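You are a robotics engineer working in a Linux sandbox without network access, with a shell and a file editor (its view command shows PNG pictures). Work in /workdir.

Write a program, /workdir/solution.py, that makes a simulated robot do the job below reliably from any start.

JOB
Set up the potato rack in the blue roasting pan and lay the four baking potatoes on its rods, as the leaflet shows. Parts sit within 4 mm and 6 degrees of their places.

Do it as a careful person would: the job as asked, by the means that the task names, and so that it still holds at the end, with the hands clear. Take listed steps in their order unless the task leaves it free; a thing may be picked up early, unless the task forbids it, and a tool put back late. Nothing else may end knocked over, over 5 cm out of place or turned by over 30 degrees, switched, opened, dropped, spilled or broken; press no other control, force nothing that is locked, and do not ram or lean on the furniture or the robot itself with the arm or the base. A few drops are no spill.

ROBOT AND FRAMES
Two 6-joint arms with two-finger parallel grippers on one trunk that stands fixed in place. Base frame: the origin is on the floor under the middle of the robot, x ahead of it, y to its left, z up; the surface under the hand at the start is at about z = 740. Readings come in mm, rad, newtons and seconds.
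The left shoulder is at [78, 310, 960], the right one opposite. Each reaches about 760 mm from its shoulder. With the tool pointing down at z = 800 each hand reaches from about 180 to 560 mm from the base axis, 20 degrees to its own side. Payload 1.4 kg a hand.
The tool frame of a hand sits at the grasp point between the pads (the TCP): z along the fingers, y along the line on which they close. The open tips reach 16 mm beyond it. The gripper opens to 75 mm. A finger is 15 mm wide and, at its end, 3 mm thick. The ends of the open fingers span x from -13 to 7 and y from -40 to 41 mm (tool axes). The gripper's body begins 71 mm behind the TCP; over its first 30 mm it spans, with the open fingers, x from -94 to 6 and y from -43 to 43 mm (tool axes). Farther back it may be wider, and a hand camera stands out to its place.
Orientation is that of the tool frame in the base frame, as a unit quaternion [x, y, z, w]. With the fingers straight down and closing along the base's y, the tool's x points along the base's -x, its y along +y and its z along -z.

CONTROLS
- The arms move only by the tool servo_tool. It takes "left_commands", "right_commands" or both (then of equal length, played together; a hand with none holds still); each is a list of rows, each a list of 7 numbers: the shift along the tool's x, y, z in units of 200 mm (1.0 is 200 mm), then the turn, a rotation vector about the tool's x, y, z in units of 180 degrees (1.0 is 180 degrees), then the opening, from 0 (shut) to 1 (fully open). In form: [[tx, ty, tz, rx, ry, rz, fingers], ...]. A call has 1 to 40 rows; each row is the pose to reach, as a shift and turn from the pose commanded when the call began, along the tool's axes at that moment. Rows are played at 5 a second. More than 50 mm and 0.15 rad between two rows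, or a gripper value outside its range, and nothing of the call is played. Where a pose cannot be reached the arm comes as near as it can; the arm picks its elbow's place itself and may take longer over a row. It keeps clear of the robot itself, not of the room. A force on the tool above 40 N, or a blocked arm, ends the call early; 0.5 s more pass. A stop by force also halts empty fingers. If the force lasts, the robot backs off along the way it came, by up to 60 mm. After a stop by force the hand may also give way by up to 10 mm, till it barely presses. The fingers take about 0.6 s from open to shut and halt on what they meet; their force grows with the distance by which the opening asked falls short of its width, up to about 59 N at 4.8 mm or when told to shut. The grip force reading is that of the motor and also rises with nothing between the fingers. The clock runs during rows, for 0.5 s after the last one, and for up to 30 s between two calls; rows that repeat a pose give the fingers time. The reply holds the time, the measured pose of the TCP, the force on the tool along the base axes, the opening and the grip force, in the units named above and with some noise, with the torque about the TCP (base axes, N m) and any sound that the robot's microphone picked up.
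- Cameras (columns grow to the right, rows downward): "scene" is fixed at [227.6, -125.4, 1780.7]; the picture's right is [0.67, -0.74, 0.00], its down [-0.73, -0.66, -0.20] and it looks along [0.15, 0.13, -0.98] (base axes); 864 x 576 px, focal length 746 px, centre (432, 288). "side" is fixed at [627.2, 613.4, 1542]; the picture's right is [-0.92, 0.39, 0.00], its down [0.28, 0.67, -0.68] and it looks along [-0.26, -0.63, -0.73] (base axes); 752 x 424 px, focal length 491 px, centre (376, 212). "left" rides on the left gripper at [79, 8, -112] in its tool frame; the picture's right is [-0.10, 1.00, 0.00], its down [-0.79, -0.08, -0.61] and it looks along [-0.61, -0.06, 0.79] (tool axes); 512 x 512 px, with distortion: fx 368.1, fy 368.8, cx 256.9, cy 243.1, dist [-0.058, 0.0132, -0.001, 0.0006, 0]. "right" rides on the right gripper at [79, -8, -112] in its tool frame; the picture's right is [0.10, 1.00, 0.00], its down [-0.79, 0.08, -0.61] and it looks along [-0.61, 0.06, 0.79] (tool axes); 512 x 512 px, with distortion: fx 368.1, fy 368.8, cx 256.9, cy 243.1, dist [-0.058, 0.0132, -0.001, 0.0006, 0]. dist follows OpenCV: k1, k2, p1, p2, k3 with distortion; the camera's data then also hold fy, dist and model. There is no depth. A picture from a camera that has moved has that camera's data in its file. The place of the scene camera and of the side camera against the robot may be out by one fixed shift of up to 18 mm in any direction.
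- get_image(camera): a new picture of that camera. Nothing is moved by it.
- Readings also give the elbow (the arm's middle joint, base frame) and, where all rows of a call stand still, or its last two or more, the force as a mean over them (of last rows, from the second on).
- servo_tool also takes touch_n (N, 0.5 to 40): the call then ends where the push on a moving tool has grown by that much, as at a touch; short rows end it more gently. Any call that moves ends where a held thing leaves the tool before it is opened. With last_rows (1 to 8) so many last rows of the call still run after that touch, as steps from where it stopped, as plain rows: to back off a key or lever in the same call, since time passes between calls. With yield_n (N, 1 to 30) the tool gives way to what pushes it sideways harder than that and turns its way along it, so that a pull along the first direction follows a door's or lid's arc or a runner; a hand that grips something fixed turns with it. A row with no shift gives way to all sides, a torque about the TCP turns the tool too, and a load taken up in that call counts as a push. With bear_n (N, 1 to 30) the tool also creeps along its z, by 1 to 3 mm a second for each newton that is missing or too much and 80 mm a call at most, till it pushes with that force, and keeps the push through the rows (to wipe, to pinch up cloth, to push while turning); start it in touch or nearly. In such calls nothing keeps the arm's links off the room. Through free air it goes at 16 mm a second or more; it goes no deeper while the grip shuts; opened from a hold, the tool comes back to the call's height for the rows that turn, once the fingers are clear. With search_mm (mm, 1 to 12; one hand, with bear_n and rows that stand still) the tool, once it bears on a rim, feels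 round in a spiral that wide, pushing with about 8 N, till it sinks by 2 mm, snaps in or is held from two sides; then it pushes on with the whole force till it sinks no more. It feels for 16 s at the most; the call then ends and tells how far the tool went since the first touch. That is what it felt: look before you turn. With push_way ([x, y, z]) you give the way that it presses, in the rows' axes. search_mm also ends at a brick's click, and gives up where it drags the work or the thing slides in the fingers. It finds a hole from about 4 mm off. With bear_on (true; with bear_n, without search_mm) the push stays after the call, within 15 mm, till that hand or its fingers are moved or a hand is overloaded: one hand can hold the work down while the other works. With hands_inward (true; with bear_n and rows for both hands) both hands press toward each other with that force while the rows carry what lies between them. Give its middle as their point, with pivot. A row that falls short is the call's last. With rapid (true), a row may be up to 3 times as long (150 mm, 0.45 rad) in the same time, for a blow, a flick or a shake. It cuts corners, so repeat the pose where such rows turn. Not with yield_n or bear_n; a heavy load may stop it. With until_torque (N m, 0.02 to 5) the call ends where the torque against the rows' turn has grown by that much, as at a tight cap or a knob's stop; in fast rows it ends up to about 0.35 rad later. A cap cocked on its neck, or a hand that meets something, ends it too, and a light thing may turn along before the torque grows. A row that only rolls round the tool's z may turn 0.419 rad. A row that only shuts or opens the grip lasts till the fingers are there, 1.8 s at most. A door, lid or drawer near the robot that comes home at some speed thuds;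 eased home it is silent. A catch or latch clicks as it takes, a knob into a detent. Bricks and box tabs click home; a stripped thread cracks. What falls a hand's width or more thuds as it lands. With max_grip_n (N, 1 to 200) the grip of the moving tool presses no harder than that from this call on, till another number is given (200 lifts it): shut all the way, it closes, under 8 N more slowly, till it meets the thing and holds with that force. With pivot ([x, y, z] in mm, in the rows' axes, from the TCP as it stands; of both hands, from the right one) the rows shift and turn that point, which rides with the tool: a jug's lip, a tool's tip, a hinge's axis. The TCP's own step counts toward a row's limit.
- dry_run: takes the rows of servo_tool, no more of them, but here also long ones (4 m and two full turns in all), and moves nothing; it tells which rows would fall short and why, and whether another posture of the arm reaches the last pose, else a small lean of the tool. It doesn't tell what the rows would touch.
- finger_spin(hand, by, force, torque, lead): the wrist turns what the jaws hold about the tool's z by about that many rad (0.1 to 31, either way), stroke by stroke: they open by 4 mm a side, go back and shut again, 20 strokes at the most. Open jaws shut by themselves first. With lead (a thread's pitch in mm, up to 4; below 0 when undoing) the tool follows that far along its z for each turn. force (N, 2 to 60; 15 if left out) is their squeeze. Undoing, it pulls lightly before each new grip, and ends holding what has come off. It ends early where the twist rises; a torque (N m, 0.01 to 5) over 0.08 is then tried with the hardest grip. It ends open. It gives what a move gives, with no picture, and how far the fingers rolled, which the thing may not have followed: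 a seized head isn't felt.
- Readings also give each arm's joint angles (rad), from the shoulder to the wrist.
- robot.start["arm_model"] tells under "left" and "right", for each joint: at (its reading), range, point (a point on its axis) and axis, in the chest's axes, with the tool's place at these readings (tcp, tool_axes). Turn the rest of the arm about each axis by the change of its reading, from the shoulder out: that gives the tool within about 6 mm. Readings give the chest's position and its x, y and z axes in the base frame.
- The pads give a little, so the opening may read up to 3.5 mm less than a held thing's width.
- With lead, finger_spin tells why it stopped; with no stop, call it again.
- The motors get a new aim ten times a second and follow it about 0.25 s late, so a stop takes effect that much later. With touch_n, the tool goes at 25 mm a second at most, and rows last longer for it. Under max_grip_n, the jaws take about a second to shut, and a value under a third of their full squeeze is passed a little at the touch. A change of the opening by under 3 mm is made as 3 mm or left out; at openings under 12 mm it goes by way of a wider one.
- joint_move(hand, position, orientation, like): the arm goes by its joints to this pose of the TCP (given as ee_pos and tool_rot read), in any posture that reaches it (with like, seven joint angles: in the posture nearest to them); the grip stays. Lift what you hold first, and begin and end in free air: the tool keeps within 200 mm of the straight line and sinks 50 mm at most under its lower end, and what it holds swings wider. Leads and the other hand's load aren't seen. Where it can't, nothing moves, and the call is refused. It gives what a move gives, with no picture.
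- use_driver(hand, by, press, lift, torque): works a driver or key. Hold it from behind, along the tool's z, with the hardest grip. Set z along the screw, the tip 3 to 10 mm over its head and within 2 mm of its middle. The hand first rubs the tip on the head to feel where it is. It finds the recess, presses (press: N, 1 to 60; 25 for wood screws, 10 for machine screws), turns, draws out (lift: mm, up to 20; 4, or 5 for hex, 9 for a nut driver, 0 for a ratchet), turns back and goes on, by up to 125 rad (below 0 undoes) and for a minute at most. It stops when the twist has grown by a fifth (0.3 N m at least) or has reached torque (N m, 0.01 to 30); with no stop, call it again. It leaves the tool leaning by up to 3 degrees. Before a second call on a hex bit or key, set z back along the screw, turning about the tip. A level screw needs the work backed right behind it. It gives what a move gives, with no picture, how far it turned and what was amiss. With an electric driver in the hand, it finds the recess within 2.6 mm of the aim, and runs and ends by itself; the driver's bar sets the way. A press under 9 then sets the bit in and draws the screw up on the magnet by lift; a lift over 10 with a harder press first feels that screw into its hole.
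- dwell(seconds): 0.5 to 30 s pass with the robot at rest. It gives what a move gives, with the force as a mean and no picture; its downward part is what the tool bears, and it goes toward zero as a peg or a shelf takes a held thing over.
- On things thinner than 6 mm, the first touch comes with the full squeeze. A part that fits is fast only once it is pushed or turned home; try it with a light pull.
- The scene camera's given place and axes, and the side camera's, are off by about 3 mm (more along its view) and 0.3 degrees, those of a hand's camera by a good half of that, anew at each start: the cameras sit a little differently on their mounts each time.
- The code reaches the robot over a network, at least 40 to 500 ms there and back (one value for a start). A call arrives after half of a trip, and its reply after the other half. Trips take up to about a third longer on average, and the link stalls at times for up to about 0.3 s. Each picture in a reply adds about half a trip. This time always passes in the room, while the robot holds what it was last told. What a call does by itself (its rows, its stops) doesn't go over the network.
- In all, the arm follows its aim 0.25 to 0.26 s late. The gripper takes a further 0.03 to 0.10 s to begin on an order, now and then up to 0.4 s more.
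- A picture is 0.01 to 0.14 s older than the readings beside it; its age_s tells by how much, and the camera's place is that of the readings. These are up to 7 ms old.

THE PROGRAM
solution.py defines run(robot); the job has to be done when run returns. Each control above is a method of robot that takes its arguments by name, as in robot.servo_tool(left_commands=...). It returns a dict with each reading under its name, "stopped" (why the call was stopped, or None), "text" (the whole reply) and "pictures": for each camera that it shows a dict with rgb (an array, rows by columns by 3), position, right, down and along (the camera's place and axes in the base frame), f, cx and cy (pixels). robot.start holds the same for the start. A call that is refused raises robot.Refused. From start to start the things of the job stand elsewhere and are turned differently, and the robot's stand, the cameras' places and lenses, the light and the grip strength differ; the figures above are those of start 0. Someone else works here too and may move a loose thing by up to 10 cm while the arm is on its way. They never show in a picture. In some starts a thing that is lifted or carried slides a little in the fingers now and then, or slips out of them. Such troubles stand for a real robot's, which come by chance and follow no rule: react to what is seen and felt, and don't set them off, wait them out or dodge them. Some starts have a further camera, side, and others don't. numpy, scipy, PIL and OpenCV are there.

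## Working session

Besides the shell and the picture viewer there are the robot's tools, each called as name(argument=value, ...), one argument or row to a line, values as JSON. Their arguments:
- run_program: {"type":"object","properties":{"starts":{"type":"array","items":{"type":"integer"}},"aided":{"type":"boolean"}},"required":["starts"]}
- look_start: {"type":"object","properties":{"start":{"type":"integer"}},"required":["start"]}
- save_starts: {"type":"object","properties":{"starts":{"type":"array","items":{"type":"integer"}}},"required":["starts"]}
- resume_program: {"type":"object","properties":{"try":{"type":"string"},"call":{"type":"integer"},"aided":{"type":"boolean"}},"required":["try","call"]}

Start 0 reads:
time: 0.0
left_ee_pos: [278.2, 444.1, 985.8]
left_tool_rot: [-0.001, 1.0, 0.006, -0.003]
left_contact_force: [1.0, -0.4, 0.8]
left_ft_torque: [-0.01, -0.04, -0.03]
left_gripper_width: 75.0
left_grip_force: 0.0
left_joint angles: [-0.496, 0.101, 0.0, 1.696, 1.342, 1.583, -0.494]
left_elbow: [101.0, 322.0, 1223.0]
right_ee_pos: [352.6, -175.3, 957.3]
right_tool_rot: [-0.001, 1.0, 0.005, 0.001]
right_contact_force: [-0.5, 0.3, 0.2]
right_ft_torque: [-0.01, 0.02, 0.03]
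right_gripper_width: 75.0
right_grip_force: 0.0
right_joint angles: [0.351, 0.332, 0.0, 1.527, 1.278, 1.562, 0.351]
right_elbow: [159.0, -264.2, 1209.9]
chest position: [-0.1, 0.0, 960.0]
chest axes: [[1.0, -0.0004, 0.0], [0.0004, 1.0, 0.0], [0.0, 0.0, 1.0]]
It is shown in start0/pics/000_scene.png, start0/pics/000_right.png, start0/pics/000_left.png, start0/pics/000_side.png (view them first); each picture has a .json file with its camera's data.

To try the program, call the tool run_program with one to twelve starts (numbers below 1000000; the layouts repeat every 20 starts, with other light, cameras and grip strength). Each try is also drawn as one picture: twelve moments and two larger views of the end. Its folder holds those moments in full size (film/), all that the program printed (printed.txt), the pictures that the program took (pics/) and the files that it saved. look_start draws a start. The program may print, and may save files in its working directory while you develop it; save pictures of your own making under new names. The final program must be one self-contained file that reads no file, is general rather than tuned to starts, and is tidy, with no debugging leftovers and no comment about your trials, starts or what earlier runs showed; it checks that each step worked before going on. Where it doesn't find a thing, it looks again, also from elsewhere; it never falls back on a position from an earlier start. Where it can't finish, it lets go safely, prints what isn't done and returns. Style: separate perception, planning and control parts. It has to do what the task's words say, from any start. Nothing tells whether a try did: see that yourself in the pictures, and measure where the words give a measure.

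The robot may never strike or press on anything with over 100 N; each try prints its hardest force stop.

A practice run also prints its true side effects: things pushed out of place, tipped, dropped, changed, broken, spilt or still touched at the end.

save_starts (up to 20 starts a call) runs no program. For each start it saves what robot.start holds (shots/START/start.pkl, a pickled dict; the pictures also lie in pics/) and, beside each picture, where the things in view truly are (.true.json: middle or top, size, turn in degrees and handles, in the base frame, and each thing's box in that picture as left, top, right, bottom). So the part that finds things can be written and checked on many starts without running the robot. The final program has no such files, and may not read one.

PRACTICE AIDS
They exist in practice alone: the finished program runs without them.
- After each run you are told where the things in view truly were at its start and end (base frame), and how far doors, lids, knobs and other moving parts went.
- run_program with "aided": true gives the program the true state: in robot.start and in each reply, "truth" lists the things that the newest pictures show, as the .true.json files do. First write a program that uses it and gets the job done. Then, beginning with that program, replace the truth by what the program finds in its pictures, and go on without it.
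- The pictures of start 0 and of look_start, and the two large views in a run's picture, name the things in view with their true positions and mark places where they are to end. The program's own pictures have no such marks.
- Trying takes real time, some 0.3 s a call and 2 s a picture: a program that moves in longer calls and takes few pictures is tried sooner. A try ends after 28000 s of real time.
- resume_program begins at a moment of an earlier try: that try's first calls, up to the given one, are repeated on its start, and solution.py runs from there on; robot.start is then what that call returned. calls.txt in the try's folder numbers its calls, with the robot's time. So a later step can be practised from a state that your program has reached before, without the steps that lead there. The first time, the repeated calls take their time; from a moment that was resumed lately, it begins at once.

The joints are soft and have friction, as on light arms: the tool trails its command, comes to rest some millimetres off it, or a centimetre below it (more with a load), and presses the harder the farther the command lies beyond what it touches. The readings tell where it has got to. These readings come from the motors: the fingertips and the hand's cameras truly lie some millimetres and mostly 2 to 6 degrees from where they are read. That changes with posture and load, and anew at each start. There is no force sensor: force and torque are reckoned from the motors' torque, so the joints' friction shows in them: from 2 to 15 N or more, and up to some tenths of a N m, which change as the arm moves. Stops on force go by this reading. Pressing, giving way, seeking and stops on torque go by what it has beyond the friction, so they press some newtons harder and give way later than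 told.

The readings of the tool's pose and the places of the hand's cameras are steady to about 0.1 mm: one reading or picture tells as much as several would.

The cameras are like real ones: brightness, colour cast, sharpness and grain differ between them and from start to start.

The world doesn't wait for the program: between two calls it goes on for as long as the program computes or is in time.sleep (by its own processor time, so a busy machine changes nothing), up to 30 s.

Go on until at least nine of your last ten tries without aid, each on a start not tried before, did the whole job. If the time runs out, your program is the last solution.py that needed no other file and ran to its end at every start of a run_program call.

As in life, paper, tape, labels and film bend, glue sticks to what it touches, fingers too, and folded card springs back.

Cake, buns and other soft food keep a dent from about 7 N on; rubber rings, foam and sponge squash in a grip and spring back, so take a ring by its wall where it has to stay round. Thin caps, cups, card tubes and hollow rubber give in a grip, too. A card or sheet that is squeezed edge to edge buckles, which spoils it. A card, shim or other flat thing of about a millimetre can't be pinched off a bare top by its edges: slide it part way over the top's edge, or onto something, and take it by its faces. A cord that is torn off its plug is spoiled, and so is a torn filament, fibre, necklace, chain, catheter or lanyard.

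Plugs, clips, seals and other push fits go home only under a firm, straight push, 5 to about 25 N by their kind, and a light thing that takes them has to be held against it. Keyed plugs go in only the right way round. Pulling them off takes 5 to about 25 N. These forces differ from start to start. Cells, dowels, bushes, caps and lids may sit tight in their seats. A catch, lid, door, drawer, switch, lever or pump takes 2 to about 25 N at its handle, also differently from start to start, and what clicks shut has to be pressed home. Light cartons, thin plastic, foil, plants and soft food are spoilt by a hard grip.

```bash
cd /workdir; ls -laR . | head -50; for f in start0/pics/*.json; do echo $f; cat $f; echo; done; nproc; free -g; python3 -c "import cv2, scipy, numpy; print(cv2.__version__, scipy.__version__, numpy.__version__)"
```

```text
.:
total 16
drwxr-xr-x  4 agent agent 4096 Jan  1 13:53 .
drwxr-xr-x 22 root  root  4096 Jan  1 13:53 ..
drwxr-xr-x  2 agent agent 4096 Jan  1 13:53 pics
drwxr-xr-x  3 agent agent 4096 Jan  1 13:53 start0

./pics:
total 8
drwxr-xr-x 2 agent agent 4096 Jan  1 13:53 .
drwxr-xr-x 4 agent agent 4096 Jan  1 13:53 ..

./start0:
total 12
drwxr-xr-x 3 agent agent 4096 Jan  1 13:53 .
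drwxr-xr-x 4 agent agent 4096 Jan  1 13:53 ..
drwxr-xr-x 2 agent agent 4096 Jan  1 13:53 pics

./start0/pics:
total 1924
drwxr-xr-x 2 agent agent   4096 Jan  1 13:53 .
drwxr-xr-x 3 agent agent   4096 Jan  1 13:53 ..
-rw-r--r-- 1 agent agent    274 Jan  1  1970 000_left.json
-rw-r--r-- 1 agent agent 372256 Jan  1  1970 000_left.png
-rw-r--r-- 1 agent agent    274 Jan  1  1970 000_right.json
-rw-r--r-- 1 agent agent 337225 Jan  1  1970 000_right.png
-rw-r--r-- 1 agent agent    195 Jan  1  1970 000_scene.json
-rw-r--r-- 1 agent agent 722539 Jan  1  1970 000_scene.png
-rw-r--r-- 1 agent agent    195 Jan  1  1970 000_side.json
-rw-r--r-- 1 agent agent 505795 Jan  1  1970 000_side.png
start0/pics/000_left.json
{"position": [199.3, 450.9, 1099.3], "right": [0.0946, 0.9955, 0.0106], "down": [0.7894, -0.0815, 0.6085], "along": [0.6065, -0.0492, -0.7936], "f": 368.1, "cx": 256.9, "cy": 243.1, "fy": 368.8, "dist": [-0.058, 0.0132, -0.001, 0.0006, 0], "model": "radial", "age_s": 0.054}
start0/pics/000_right.json
{"position": [273.5, -184.2, 1069.5], "right": [-0.0986, 0.9951, 0.0092], "down": [0.7853, 0.0721, 0.6149], "along": [0.6113, 0.0678, -0.7886], "f": 368.1, "cx": 256.9, "cy": 243.1, "fy": 368.8, "dist": [-0.058, 0.0132, -0.001, 0.0006, 0], "model": "radial", "age_s": 0.053}
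start0/pics/000_scene.json
{"position": [227.6, -125.4, 1780.7], "right": [0.6709, -0.7415, 0.0], "down": [-0.7266, -0.6575, -0.1992], "along": [0.1477, 0.1336, -0.98], "f": 746.1, "cx": 432.0, "cy": 288.0, "age_s": 0.039}
start0/pics/000_side.json
{"position": [627.2, 613.4, 1542.0], "right": [-0.9225, 0.386, 0.0], "down": [0.2818, 0.6736, -0.6833], "along": [-0.2637, -0.6303, -0.7302], "f": 491.4, "cx": 376.0, "cy": 212.0, "age_s": 0.048}
2
               total        used        free      shared  buff/cache   available
Mem:               3           0           3           0           0           3
Swap:              0           0           0
4.12.0 1.16.1 2.3.5
```

View /workdir/start0/pics/000_scene.png

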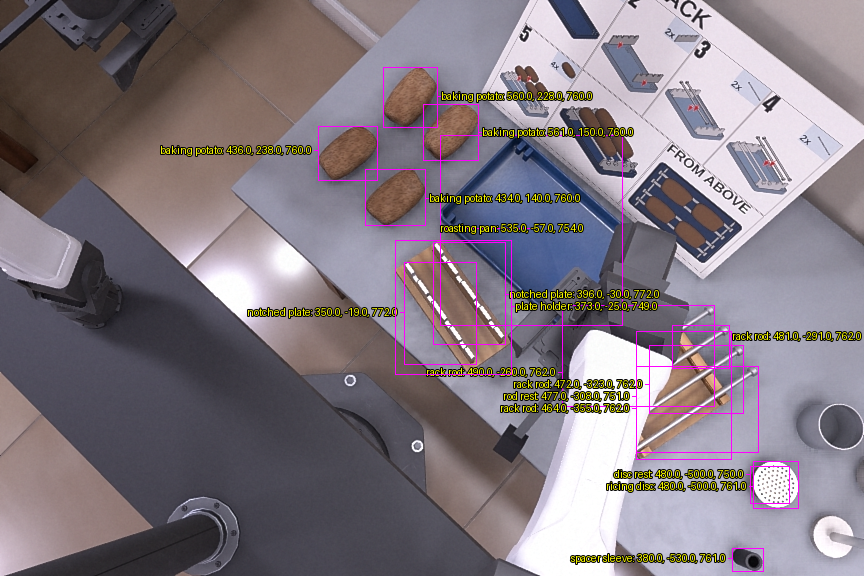

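View /workdir/start0/pics/000_right.png

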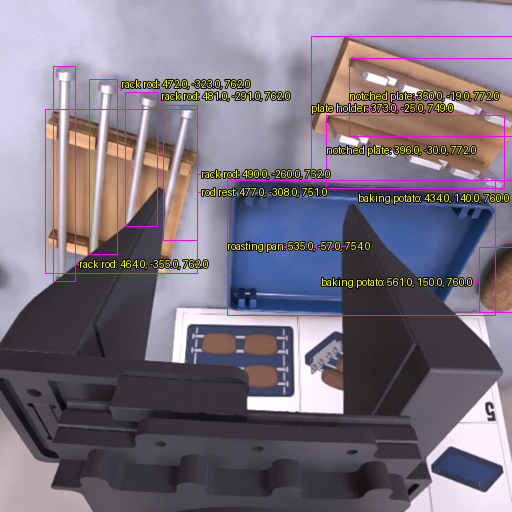

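View /workdir/start0/pics/000_left.png

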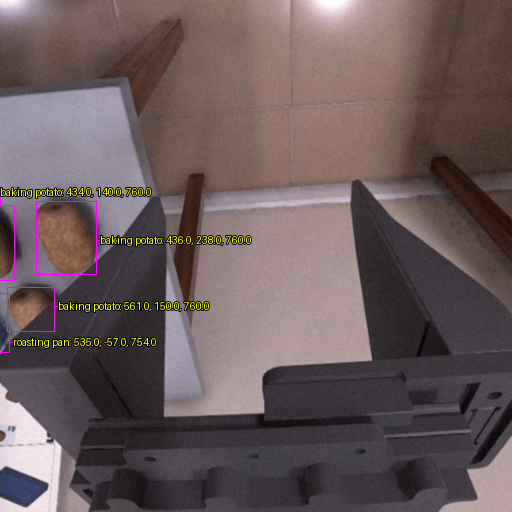

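View /workdir/start0/pics/000_side.png

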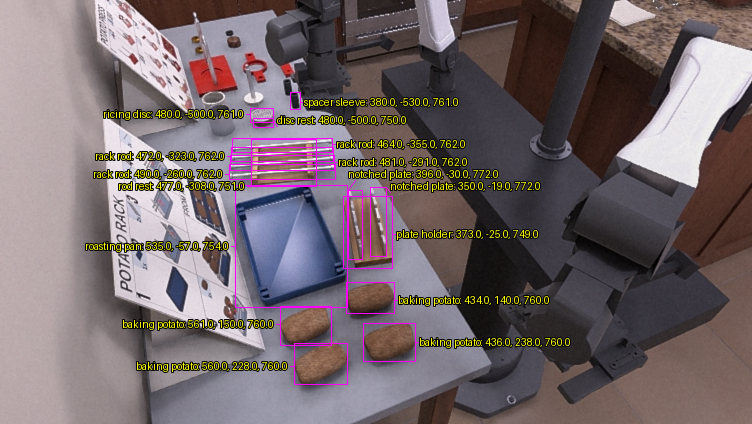

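save_starts(
  starts=[0,1,2,3,4,5,6,7,8,9,10,11,12,13,14,15,16,17,18,19],
)

```text
shots/0: start.pkl, pics/000_scene.true.json, pics/000_right.true.json, pics/000_left.true.json, pics/000_side.true.json
shots/1: start.pkl, pics/000_scene.true.json, pics/000_right.true.json, pics/000_left.true.json, pics/000_side.true.json
shots/2: start.pkl, pics/000_scene.true.json, pics/000_right.true.json, pics/000_left.true.json, pics/000_side.true.json
shots/3: start.pkl, pics/000_scene.true.json, pics/000_right.true.json, pics/000_left.true.json, pics/000_side.true.json
shots/4: start.pkl, pics/000_scene.true.json, pics/000_right.true.json, pics/000_left.true.json, pics/000_side.true.json
shots/5: start.pkl, pics/000_scene.true.json, pics/000_right.true.json, pics/000_left.true.json, pics/000_side.true.json
shots/6: start.pkl, pics/000_scene.true.json, pics/000_right.true.json, pics/000_left.true.json, pics/000_side.true.json
shots/7: start.pkl, pics/000_scene.true.json, pics/000_right.true.json, pics/000_left.true.json, pics/000_side.true.json
shots/8: start.pkl, pics/000_scene.true.json, pics/000_right.true.json, pics/000_left.true.json, pics/000_side.true.json
shots/9: start.pkl, pics/000_scene.true.json, pics/000_right.true.json, pics/000_left.true.json, pics/000_side.true.json
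shots/10: start.pkl, pics/000_scene.true.json, pics/000_right.true.json, pics/000_left.true.json, pics/000_side.true.json
shots/11: start.pkl, pics/000_scene.true.json, pics/000_right.true.json, pics/000_left.true.json, pics/000_side.true.json
shots/12: start.pkl, pics/000_scene.true.json, pics/000_right.true.json, pics/000_left.true.json, pics/000_side.true.json
shots/13: start.pkl, pics/000_scene.true.json, pics/000_right.true.json, pics/000_left.true.json, pics/000_side.true.json
shots/14: start.pkl, pics/000_scene.true.json, pics/000_right.true.json, pics/000_left.true.json, pics/000_side.true.json
shots/15: start.pkl, pics/000_scene.true.json, pics/000_right.true.json, pics/000_left.true.json, pics/000_side.true.json
shots/16: start.pkl, pics/000_scene.true.json, pics/000_right.true.json, pics/000_left.true.json, pics/000_side.true.json
shots/17: start.pkl, pics/000_scene.true.json, pics/000_right.true.json, pics/000_left.true.json, pics/000_side.true.json
shots/18: start.pkl, pics/000_scene.true.json, pics/000_right.true.json, pics/000_left.true.json, pics/000_side.true.json
shots/19: start.pkl, pics/000_scene.true.json, pics/000_right.true.json, pics/000_left.true.json, pics/000_side.true.json
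```

```bash
cd /workdir; ls -R shots/0; cat shots/0/pics/000_scene.true.json; echo; cat shots/0/pics/000_side.true.json; python3 -c "
import pickle
d=pickle.load(open('shots/0/start.pkl','rb'))
for k,v in d.items():
    if k=='pictures':
        for c,p in v.items(): print(c,{a:(b if a!='rgb' else b.shape) for a,b in p.items()})
    else: print(k,':',v)
"
```

```text
shots/0:
pics
start.pkl

shots/0/pics:
000_left.json
000_left.png
000_left.true.json
000_right.json
000_right.png
000_right.true.json
000_scene.json
000_scene.png
000_scene.true.json
000_side.json
000_side.png
000_side.true.json
{"time_s": 0.0, "things": [{"name": "roasting pan", "centre": [535.0, -57.0, 754.0], "size": [270.0, 170.0, 28.0], "yaw": -91.0, "tilt": 0, "foot_top_z": [740.0, 768.0], "box": [440, 135, 622, 325]}, {"name": "notched plate", "centre": [350.0, -19.0, 772.0], "size": [160.0, 5.0, 52.0], "yaw": -103.0, "tilt": 0, "foot_top_z": [746.0, 798.0], "box": [404, 262, 476, 364]}, {"name": "notched plate", "centre": [396.0, -30.0, 772.0], "size": [160.0, 5.0, 52.0], "yaw": -103.0, "tilt": 0, "foot_top_z": [746.0, 798.0], "box": [433, 242, 505, 344]}, {"name": "rack rod", "centre": [490.0, -260.0, 762.0], "size": [244.0, 14.0, 14.0], "yaw": -16.0, "tilt": 9, "foot_top_z": [754.0, 770.0], "box": [562, 305, 714, 406]}, {"name": "rack rod", "centre": [481.0, -291.0, 762.0], "size": [244.0, 14.0, 14.0], "yaw": -16.0, "tilt": 9, "foot_top_z": [754.0, 770.0], "box": [672, 325, 729, 368]}, {"name": "rack rod", "centre": [472.0, -323.0, 762.0], "size": [244.0, 14.0, 14.0], "yaw": -16.0, "tilt": 9, "foot_top_z": [754.0, 770.0], "box": [649, 345, 743, 413]}, {"name": "rack rod", "centre": [464.0, -355.0, 762.0], "size": [244.0, 14.0, 14.0], "yaw": -16.0, "tilt": 9, "foot_top_z": [754.0, 770.0], "box": [636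, 366, 758, 452]}, {"name": "baking potato", "centre": [434.0, 140.0, 760.0], "size": [88.0, 54.0, 42.0], "yaw": -6.0, "tilt": 13, "foot_top_z": [732.0, 788.0], "box": [365, 169, 425, 225]}, {"name": "baking potato", "centre": [436.0, 238.0, 760.0], "size": [88.0, 54.0, 42.0], "yaw": 175.0, "tilt": 13, "foot_top_z": [732.0, 788.0], "box": [318, 126, 377, 180]}, {"name": "baking potato", "centre": [561.0, 150.0, 760.0], "size": [88.0, 54.0, 42.0], "yaw": -178.0, "tilt": 13, "foot_top_z": [732.0, 788.0], "box": [423, 104, 478, 160]}, {"name": "baking potato", "centre": [560.0, 228.0, 760.0], "size": [88.0, 54.0, 42.0], "yaw": 7.0, "tilt": 13, "foot_top_z": [732.0, 788.0], "box": [383, 67, 437, 127]}, {"name": "plate holder", "centre": [373.0, -25.0, 749.0], "size": [176.0, 76.0, 18.0], "yaw": -103.0, "tilt": 0, "foot_top_z": [740.0, 758.0], "box": [395, 240, 511, 374]}, {"name": "rod rest", "centre": [477.0, -308.0, 751.0], "size": [132.0, 150.0, 22.0], "yaw": -106.0, "tilt": 0, "foot_top_z": [740.0, 762.0], "box": [636, 331, 731, 459]}, {"name": "ricing disc", "centre": [480.0, -500.0, 761.0], "size": [59.0, 59.0, 2.0], "yaw": -90.0, "tilt": 0, "foot_top_z": [760.0, 762.0], "box": [753, 461, 798, 508]}, {"name": "spacer sleeve", "centre": [380.0, -530.0, 761.0], "size": [22.0, 22.0, 42.0], "yaw": -90.0, "tilt": 0, "foot_top_z": [740.0, 782.0], "box": [732, 548, 763, 571]}, {"name": "disc rest", "centre": [480.0, -500.0, 750.0], "size": [50.0, 50.0, 20.0], "yaw": -90.0, "tilt": 0, "foot_top_z": [740.0, 760.0], "box": [750, 466, 789, 503]}]}
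{"time_s": 0.0, "things": [{"name": "roasting pan", "centre": [535.0, -57.0, 754.0], "size": [270.0, 170.0, 28.0], "yaw": -91.0, "tilt": 0, "foot_top_z": [740.0, 768.0], "box": [235, 185, 347, 307]}, {"name": "notched plate", "centre": [350.0, -19.0, 772.0], "size": [160.0, 5.0, 52.0], "yaw": -103.0, "tilt": 0, "foot_top_z": [746.0, 798.0], "box": [370, 187, 386, 256]}, {"name": "notched plate", "centre": [396.0, -30.0, 772.0], "size": [160.0, 5.0, 52.0], "yaw": -103.0, "tilt": 0, "foot_top_z": [746.0, 798.0], "box": [348, 190, 362, 259]}, {"name": "rack rod", "centre": [490.0, -260.0, 762.0], "size": [244.0, 14.0, 14.0], "yaw": -16.0, "tilt": 9, "foot_top_z": [754.0, 770.0], "box": [229, 164, 335, 179]}, {"name": "rack rod", "centre": [481.0, -291.0, 762.0], "size": [244.0, 14.0, 14.0], "yaw": -16.0, "tilt": 9, "foot_top_z": [754.0, 770.0], "box": [230, 155, 334, 170]}, {"name": "rack rod", "centre": [472.0, -323.0, 762.0], "size": [244.0, 14.0, 14.0], "yaw": -16.0, "tilt": 9, "foot_top_z": [754.0, 770.0], "box": [231, 147, 333, 161]}, {"name": "rack rod", "centre": [464.0, -355.0, 762.0], "size": [244.0, 14.0, 14.0], "yaw": -16.0, "tilt": 9, "foot_top_z": [754.0, 770.0], "box": [232, 138, 332, 152]}, {"name": "baking potato", "centre": [434.0, 140.0, 760.0], "size": [88.0, 54.0, 42.0], "yaw": -6.0, "tilt": 13, "foot_top_z": [732.0, 788.0], "box": [346, 282, 394, 313]}, {"name": "baking potato", "centre": [436.0, 238.0, 760.0], "size": [88.0, 54.0, 42.0], "yaw": 175.0, "tilt": 13, "foot_top_z": [732.0, 788.0], "box": [363, 323, 415, 361]}, {"name": "baking potato", "centre": [561.0, 150.0, 760.0], "size": [88.0, 54.0, 42.0], "yaw": -178.0, "tilt": 13, "foot_top_z": [732.0, 788.0], "box": [280, 306, 331, 345]}, {"name": "baking potato", "centre": [560.0, 228.0, 760.0], "size":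 [88.0, 54.0, 42.0], "yaw": 7.0, "tilt": 13, "foot_top_z": [732.0, 788.0], "box": [294, 343, 347, 384]}, {"name": "plate holder", "centre": [373.0, -25.0, 749.0], "size": [176.0, 76.0, 18.0], "yaw": -103.0, "tilt": 0, "foot_top_z": [740.0, 758.0], "box": [343, 196, 392, 268]}, {"name": "rod rest", "centre": [477.0, -308.0, 751.0], "size": [132.0, 150.0, 22.0], "yaw": -106.0, "tilt": 0, "foot_top_z": [740.0, 762.0], "box": [251, 139, 316, 186]}, {"name": "ricing disc", "centre": [480.0, -500.0, 761.0], "size": [59.0, 59.0, 2.0], "yaw": -90.0, "tilt": 0, "foot_top_z": [760.0, 762.0], "box": [250, 108, 273, 122]}, {"name": "spacer sleeve", "centre": [380.0, -530.0, 761.0], "size": [22.0, 22.0, 42.0], "yaw": -90.0, "tilt": 0, "foot_top_z": [740.0, 782.0], "box": [290, 92, 300, 109]}, {"name": "disc rest", "centre": [480.0, -500.0, 750.0], "size": [50.0, 50.0, 20.0], "yaw": -90.0, "tilt": 0, "foot_top_z": [740.0, 760.0], "box": [253, 118, 273, 127]}]}stopped : None
text : time: 0.0
left_ee_pos: [278.2, 444.1, 985.8]
left_tool_rot: [-0.001, 1.0, 0.006, -0.003]
left_contact_force: [1.0, -0.4, 0.8]
left_ft_torque: [-0.01, -0.04, -0.03]
left_gripper_width: 75.0
left_grip_force: 0.0
left_joint angles: [-0.496, 0.101, 0.0, 1.696, 1.342, 1.583, -0.494]
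left_elbow: [101.0, 322.0, 1223.0]
right_ee_pos: [352.6, -175.3, 957.3]
right_tool_rot: [-0.001, 1.0, 0.005, 0.001]
right_contact_force: [-0.5, 0.3, 0.2]
right_ft_torque: [-0.01, 0.02, 0.03]
right_gripper_width: 75.0
right_grip_force: 0.0
right_joint angles: [0.351, 0.332, 0.0, 1.527, 1.278, 1.562, 0.351]
right_elbow: [159.0, -264.2, 1209.9]
chest position: [-0.1, 0.0, 960.0]
chest axes: [[1.0, -0.0004, 0.0], [0.0004, 1.0, 0.0], [0.0, 0.0, 1.0]]
time : 0.0
left_ee_pos : [278.2, 444.1, 985.8]
left_tool_rot : [-0.001, 1.0, 0.006, -0.003]
left_contact_force : [1.0, -0.4, 0.8]
left_ft_torque : [-0.01, -0.04, -0.03]
left_gripper_width : 75.0
left_grip_force : 0.0
left_joint angles : [-0.496, 0.101, 0.0, 1.696, 1.342, 1.583, -0.494]
left_elbow : [101.0, 322.0, 1223.0]
right_ee_pos : [352.6, -175.3, 957.3]
right_tool_rot : [-0.001, 1.0, 0.005, 0.001]
right_contact_force : [-0.5, 0.3, 0.2]
right_ft_torque : [-0.01, 0.02, 0.03]
right_gripper_width : 75.0
right_grip_force : 0.0
right_joint angles : [0.351, 0.332, 0.0, 1.527, 1.278, 1.562, 0.351]
right_elbow : [159.0, -264.2, 1209.9]
chest position : [-0.1, 0.0, 960.0]
chest axes : [[1.0, -0.0004, 0.0], [0.0004, 1.0, 0.0], [0.0, 0.0, 1.0]]
scene {'position': array([ 227.6, -125.4, 1780.7]), 'right': array([ 0.6709, -0.7415,  0.    ]), 'down': array([-0.7266, -0.6575, -0.1992]), 'along': array([ 0.1477,  0.1336, -0.98  ]), 'f': 746.1, 'cx': 432.0, 'cy': 288.0, 'age_s': 0.039, 'rgb': (576, 864, 3)}
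right {'position': array([ 273.5, -184.2, 1069.5]), 'right': array([-0.0986,  0.9951,  0.0092]), 'down': array([0.7853, 0.0721, 0.6149]), 'along': array([ 0.6113,  0.0678, -0.7886]), 'f': 368.1, 'cx': 256.9, 'cy': 243.1, 'fy': 368.8, 'dist': array([-0.058 ,  0.0132, -0.001 ,  0.0006,  0.    ]), 'model': 'radial', 'age_s': 0.053, 'rgb': (512, 512, 3)}
left {'position': array([ 199.3,  450.9, 1099.3]), 'right': array([0.0946, 0.9955, 0.0106]), 'down': array([ 0.7894, -0.0815,  0.6085]), 'along': array([ 0.6065, -0.0492, -0.7936]), 'f': 368.1, 'cx': 256.9, 'cy': 243.1, 'fy': 368.8, 'dist': array([-0.058 ,  0.0132, -0.001 ,  0.0006,  0.    ]), 'model': 'radial', 'age_s': 0.054, 'rgb': (512, 512, 3)}
side {'position': array([ 627.2,  613.4, 1542. ]), 'right': array([-0.9225,  0.386 ,  0.    ]), 'down': array([ 0.2818,  0.6736, -0.6833]), 'along': array([-0.2637, -0.6303, -0.7302]), 'f': 491.4, 'cx': 376.0, 'cy': 212.0, 'age_s': 0.048, 'rgb': (424, 752, 3)}
arm_model : {'left': {'at': [-0.49637, 0.10088, 0.0, 1.69681, 1.34251, 1.58354, -0.49358], 'range': [[-2.58309, 3.01942], [-1.53589, 2.05949], [0.0, 0.0], [0.03491, 3.05433], [-1.53589, 1.53589], [0.03491, 3.10669], [-2.05949, 2.05949]], 'point': [[60.0, 300.0, -40.9], [77.6, 309.5, 0.0], [77.6, 309.5, 0.0], [101.0, 322.2, 262.7], [322.8, 442.3, 266.0], [357.6, 461.2, 192.1], [322.7, 442.8, 156.7]], 'axis': [[0.0, 0.0, -1.0], [-0.4762, 0.8793, 0.0], [0.0, 0.0, 0.0], [-0.4762, 0.8793, 0.0], [-0.4762, 0.8793, 0.0], [0.8793, 0.4762, 0.0014], [0.0048, -0.0119, 0.9999]], 'slides': [False, False, False, False, False, False, False], 'tcp': [278.0, 444.2, 25.9], 'tool_axes': [[-1.0, -0.0027, 0.0048], [-0.0027, 0.9999, 0.0119], [-0.0048, 0.0119, -0.9999]]}, 'right': {'at': [0.35151, 0.33196, 0.0, 1.52646, 1.27845, 1.5619, 0.35011],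 'range': [[-2.58309, 3.01942], [-1.53589, 2.05949], [0.0, 0.0], [0.03491, 3.05433], [-1.53589, 1.53589], [0.03491, 3.10669], [-2.05949, 2.05949]], 'point': [[60.0, -300.0, -40.9], [78.8, -293.1, 0.0], [78.8, -293.1, 0.0], [159.5, -263.5, 249.6], [396.1, -176.7, 237.6], [433.5, -163.0, 163.8], [396.5, -176.3, 128.3]], 'axis': [[0.0, 0.0, 1.0], [-0.3443, 0.9389, 0.0], [0.0, 0.0, 0.0], [-0.3443, 0.9389, 0.0], [-0.3443, 0.9389, 0.0], [-0.9389, -0.3443, -0.0048], [0.0014, 0.0101, -0.9999]], 'slides': [False, False, False, False, False, False, False], 'tcp': [352.7, -175.0, -2.7], 'tool_axes': [[-1.0, -0.0013, -0.0015], [-0.0013, 0.9999, 0.0101], [0.0014, 0.0101, -0.9999]]}}
```

View /workdir/shots/0/pics/000_scene.png

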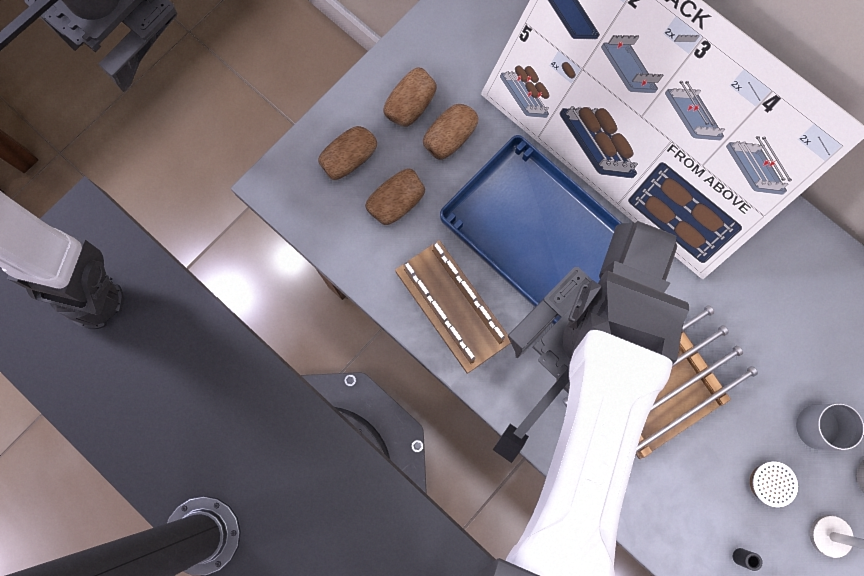

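```bash
cd /workdir; mkdir -p v; cat > mont.py <<'E'
import cv2,numpy as np,sys
def mont(files,cols,scale=1.0,out='v/m.png',labels=None):
    ims=[]
    for i,f in enumerate(files):
        im=cv2.imread(f) if isinstance(f,str) else f
        im=cv2.resize(im,None,fx=scale,fy=scale,interpolation=cv2.INTER_AREA if scale<1 else cv2.INTER_CUBIC)
        if labels: cv2.putText(im,str(labels[i]),(5,20),0,0.7,(0,255,255),2)
        ims.append(im)
    h=max(i.shape[0] for i in ims);w=max(i.shape[1] for i in ims)
    rows=(len(ims)+cols-1)//cols
    M=np.zeros((rows*h,cols*w,3),np.uint8)
    for i,im in enumerate(ims):
        r,c=divmod(i,cols);M[r*h:r*h+im.shape[0],c*w:c*w+im.shape[1]]=im
    cv2.imwrite(out,M)
E
python3 -c "
from mont import *
mont([f'shots/{i}/pics/000_scene.png' for i in range(0,9)],3,0.7,'v/a.png',list(range(0,9)))
mont([f'shots/{i}/pics/000_scene.png' for i in range(9,20)],3,0.7,'v/b.png',list(range(9,20)))
import json,pickle
for i in range(20):
    d=pickle.load(open(f'shots/{i}/start.pkl','rb'))
    print(i,d['left_ee_pos'],d['right_ee_pos'],d['chest position'],d['pictures']['scene']['position'],d['pictures']['scene']['f'],d['pictures']['scene']['rgb'].shape,d['pictures']['side']['position'])
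    t=json.load(open(f'shots/{i}/pics/000_scene.true.json'))['things']
    for x in t:
        if x['name'] in('roasting pan','plate holder','rod rest'): print('    ',x['name'],x['centre'],x['size'],x['yaw'])
    print('     pot',[(x['centre'][:2],x['yaw']) for x in t if 'baking' in x['name']], set(tuple(x['size']) for x in t if 'baking' in x['name']))
"
```

```text
0 [278.2, 444.1, 985.8] [352.6, -175.3, 957.3] [-0.1, 0.0, 960.0] [ 227.6 -125.4 1780.7] 746.1 (576, 864, 3) [ 627.2  613.4 1542. ]
     roasting pan [535.0, -57.0, 754.0] [270.0, 170.0, 28.0] -91.0
     plate holder [373.0, -25.0, 749.0] [176.0, 76.0, 18.0] -103.0
     rod rest [477.0, -308.0, 751.0] [132.0, 150.0, 22.0] -106.0
     pot [([434.0, 140.0], -6.0), ([436.0, 238.0], 175.0), ([561.0, 150.0], -178.0), ([560.0, 228.0], 7.0)] {(88.0, 54.0, 42.0)}
1 [260.5, 467.9, 1005.7] [267.4, -458.9, 956.1] [-0.1, 0.3, 959.9] [ 210.7 -128.8 1822.4] 654.8 (576, 864, 3) [ 187.8  484.8 1689.7]
     roasting pan [585.0, 0.0, 754.0] [270.0, 170.0, 28.0] -90.0
     pot [([484.0, 190.0], -6.0), ([486.0, 288.0], 175.0), ([611.0, 200.0], -178.0), ([610.0, 278.0], 7.0)] {(88.0, 54.0, 42.0)}
2 [293.2, 161.6, 990.1] [261.9, -465.5, 956.8] [-0.0, -0.3, 960.0] [ 233.9   68.4 1790.6] 791.3 (576, 864, 3) [ 123.6  893.3 1660.3]
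     roasting pan [567.0, -14.0, 754.0] [270.0, 170.0, 28.0] -91.0
     plate holder [397.0, 31.0, 749.0] [176.0, 76.0, 18.0] -93.0
     pot [([484.0, 190.0], -6.0), ([486.0, 288.0], 175.0), ([611.0, 200.0], -178.0), ([610.0, 278.0], 7.0)] {(88.0, 54.0, 42.0)}
3 [264.5, 461.8, 955.5] [315.3, -105.0, 957.8] [-0.0, -0.0, 960.1] [  82.7 -100.5 2092.5] 791.3 (576, 864, 3) [ 721.8  472.4 1605.7]
     roasting pan [535.0, 0.0, 754.0] [270.0, 170.0, 28.0] -90.0
     plate holder [355.0, -15.0, 749.0] [176.0, 76.0, 18.0] -96.0
     rod rest [445.0, -268.0, 751.0] [132.0, 150.0, 22.0] -98.0
     pot [([434.0, 190.0], -6.0), ([436.0, 288.0], 175.0), ([561.0, 200.0], -178.0), ([560.0, 278.0], 7.0)] {(88.0, 54.0, 42.0)}
4 [277.4, 441.8, 987.2] [306.1, -548.3, 958.4] [0.1, -0.1, 959.9] [ 562.3    2.4 1870.1] 587.3 (576, 864, 3) [ 135.3  479.3 1663.8]
     roasting pan [564.0, -57.0, 754.0] [270.0, 170.0, 28.0] -93.0
     pot [([484.0, 140.0], -6.0), ([486.0, 238.0], 175.0), ([611.0, 150.0], -178.0), ([610.0, 228.0], 7.0)] {(88.0, 54.0, 42.0)}
5 [277.7, 447.0, 955.7] [251.2, -478.9, 992.0] [-0.0, 0.0, 960.0] [ 204.9  -89.3 1824. ] 620.3 (576, 864, 3) [ 692.   698.2 1462.5]
     roasting pan [585.0, -50.0, 754.0] [270.0, 170.0, 28.0] -90.0
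     rod rest [488.0, -311.0, 751.0] [132.0, 150.0, 22.0] -92.0
     pot [([484.0, 140.0], -6.0), ([486.0, 238.0], 175.0), ([611.0, 150.0], -178.0), ([610.0, 228.0], 7.0)] {(88.0, 54.0, 42.0)}
6 [264.0, 462.8, 955.3] [255.6, -92.7, 1019.1] [0.1, -0.0, 960.1] [ 477.9   -3.6 2167.5] 791.3 (576, 864, 3) [  98.1  512.3 1657.3]
     roasting pan [523.0, -8.0, 754.0] [270.0, 170.0, 28.0] -88.0
     plate holder [353.0, -20.0, 749.0] [176.0, 76.0, 18.0] -92.0
     rod rest [502.0, -254.0, 751.0] [132.0, 150.0, 22.0] -88.0
     pot [([434.0, 190.0], -6.0), ([436.0, 288.0], 175.0), ([561.0, 200.0], -178.0), ([560.0, 278.0], 7.0)] {(88.0, 54.0, 42.0)}
7 [291.1, 417.0, 985.3] [362.0, -210.6, 957.6] [-0.1, 0.1, 959.8] [  -3.7 -201.4 2082.3] 791.3 (576, 864, 3) [ 536.2 -795.1 1353. ]
     roasting pan [574.0, -107.0, 754.0] [270.0, 170.0, 28.0] -94.0
     plate holder [408.0, -148.0, 749.0] [176.0, 76.0, 18.0] -85.0
     rod rest [515.0, -369.0, 751.0] [132.0, 150.0, 22.0] -93.0
     pot [([484.0, 90.0], -6.0), ([486.0, 188.0], 175.0), ([611.0, 100.0], -178.0), ([610.0, 178.0], 7.0)] {(88.0, 54.0, 42.0)}
8 [244.8, 486.0, 955.2] [280.2, -442.1, 992.5] [-0.0, 0.1, 959.9] [ 235.9   -5.3 1833.4] 654.9 (576, 864, 3) [ 179.6  615.  1591.2]
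     roasting pan [575.0, 46.0, 754.0] [270.0, 170.0, 28.0] -90.0
     pot [([484.0, 240.0], -6.0), ([486.0, 338.0], 175.0), ([611.0, 250.0], -178.0), ([610.0, 328.0], 7.0)] {(88.0, 54.0, 42.0)}
9 [251.9, 480.8, 956.1] [273.9, -447.3, 954.8] [0.0, 0.0, 960.0] [  81.5 -100.4 1773.1] 757.2 (576, 864, 3) [ 587.7 -839.6 1862.6]
     roasting pan [585.0, 50.0, 754.0] [270.0, 170.0, 28.0] -90.0
     pot [([484.0, 240.0], -6.0), ([486.0, 338.0], 175.0), ([611.0, 250.0], -178.0), ([610.0, 328.0], 7.0)] {(88.0, 54.0, 42.0)}
10 [292.6, 418.3, 984.0] [276.2, -574.0, 958.0] [-0.0, 0.0, 960.0] [  59.9 -114.2 2181.8] 791.3 (576, 864, 3) [  10.6  333.9 1679.3]
     roasting pan [585.0, -100.0, 754.0] [270.0, 170.0, 28.0] -90.0
     pot [([484.0, 90.0], -6.0), ([486.0, 188.0], 175.0), ([611.0, 100.0], -178.0), ([610.0, 178.0], 7.0)] {(88.0, 54.0, 42.0)}
11 [273.2, 448.4, 1015.1] [253.1, -477.0, 1013.6] [0.1, -0.2, 960.0] [ 177.3   12.  1826.8] 619.6 (576, 864, 3) [ 380.5 -778.  1467.1]
     roasting pan [570.0, -53.0, 754.0] [270.0, 170.0, 28.0] -85.0
     pot [([484.0, 140.0], -6.0), ([486.0, 238.0], 175.0), ([611.0, 150.0], -178.0), ([610.0, 228.0], 7.0)] {(88.0, 54.0, 42.0)}
12 [281.4, 436.7, 981.2] [243.1, -490.8, 955.8] [-0.3, -0.2, 959.9] [ 229.4  -16.8 1841.3] 648.3 (576, 864, 3) [ 151.2 -661.2 1554.1]
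     roasting pan [576.0, -63.0, 754.0] [270.0, 170.0, 28.0] -90.0
     pot [([484.0, 140.0], -6.0), ([486.0, 238.0], 175.0), ([611.0, 150.0], -178.0), ([610.0, 228.0], 7.0)] {(88.0, 54.0, 42.0)}
13 [322.6, 81.9, 958.2] [244.9, -488.4, 955.8] [0.0, -0.0, 959.9] [  71.2   48.  2110.9] 791.3 (576, 864, 3) [ 638.8 -725.5 1509.7]
     roasting pan [528.0, -70.0, 754.0] [270.0, 170.0, 28.0] -90.0
     plate holder [360.0, -37.0, 749.0] [176.0, 76.0, 18.0] -102.0
     pot [([434.0, 140.0], -6.0), ([436.0, 238.0], 175.0), ([561.0, 150.0], -178.0), ([560.0, 228.0], 7.0)] {(88.0, 54.0, 42.0)}
14 [279.2, 446.5, 957.3] [247.9, -480.7, 991.8] [-0.2, 0.1, 960.1] [ 131.2  -27.2 1811.5] 635.0 (576, 864, 3) [ 218.   631.6 1573.8]
     roasting pan [585.0, -50.0, 754.0] [270.0, 170.0, 28.0] -90.0
     pot [([484.0, 140.0], -6.0), ([486.0, 238.0], 175.0), ([611.0, 150.0], -178.0), ([610.0, 228.0], 7.0)] {(88.0, 54.0, 42.0)}
15 [313.3, 116.9, 957.9] [260.4, -468.5, 1013.8] [-0.1, -0.0, 960.1] [ 450.9  -29.  1821.1] 608.3 (576, 864, 3) [ 194.2  652.9 1420.7]
     roasting pan [526.0, -19.0, 754.0] [270.0, 170.0, 28.0] -89.0
     plate holder [360.0, -55.0, 749.0] [176.0, 76.0, 18.0] -102.0
     pot [([434.0, 190.0], -6.0), ([436.0, 288.0], 175.0), ([561.0, 200.0], -178.0), ([560.0, 278.0], 7.0)] {(88.0, 54.0, 42.0)}
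16 [266.9, 457.6, 955.2] [260.6, -467.4, 956.3] [-0.1, -0.2, 959.9] [  31.4   69.  1758.7] 748.9 (576, 864, 3) [ 502.  1006.3 1664.8]
     roasting pan [518.0, -1.0, 754.0] [270.0, 170.0, 28.0] -89.0
     pot [([434.0, 190.0], -6.0), ([436.0, 288.0], 175.0), ([561.0, 200.0], -178.0), ([560.0, 278.0], 7.0)] {(88.0, 54.0, 42.0)}
17 [280.4, 433.9, 953.7] [343.4, -193.4, 957.4] [-0.0, 0.0, 960.2] [ 163.7  100.7 1777.5] 745.9 (576, 864, 3) [ 528.4  535.3 1621.8]
     roasting pan [523.0, -54.0, 754.0] [270.0, 170.0, 28.0] -94.0
     plate holder [351.0, -116.0, 749.0] [176.0, 76.0, 18.0] -94.0
     rod rest [431.0, -316.0, 751.0] [132.0, 150.0, 22.0] -107.0
     pot [([434.0, 140.0], -6.0), ([436.0, 238.0], 175.0), ([561.0, 150.0], -178.0), ([560.0, 228.0], 7.0)] {(88.0, 54.0, 42.0)}
18 [326.8, 522.8, 956.6] [263.6, -463.5, 955.4] [-0.1, -0.0, 960.0] [ 189.4 -212.1 1820.9] 629.0 (576, 864, 3) [ 116.8  561.7 1658.1]
     roasting pan [584.0, -7.0, 754.0] [270.0, 170.0, 28.0] -90.0
     pot [([484.0, 190.0], -6.0), ([486.0, 288.0], 175.0), ([611.0, 200.0], -178.0), ([610.0, 278.0], 7.0)] {(88.0, 54.0, 42.0)}
19 [259.3, 466.1, 956.1] [266.6, -462.5, 955.8] [-0.2, 0.0, 960.0] [ 405.3  -96.9 1849.7] 538.4 (576, 864, 3) [ 279.4  713.2 1497.2]
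     roasting pan [585.0, 0.0, 754.0] [270.0, 170.0, 28.0] -90.0
     pot [([484.0, 190.0], -6.0), ([486.0, 288.0], 175.0), ([611.0, 200.0], -178.0), ([610.0, 278.0], 7.0)] {(88.0, 54.0, 42.0)}
```

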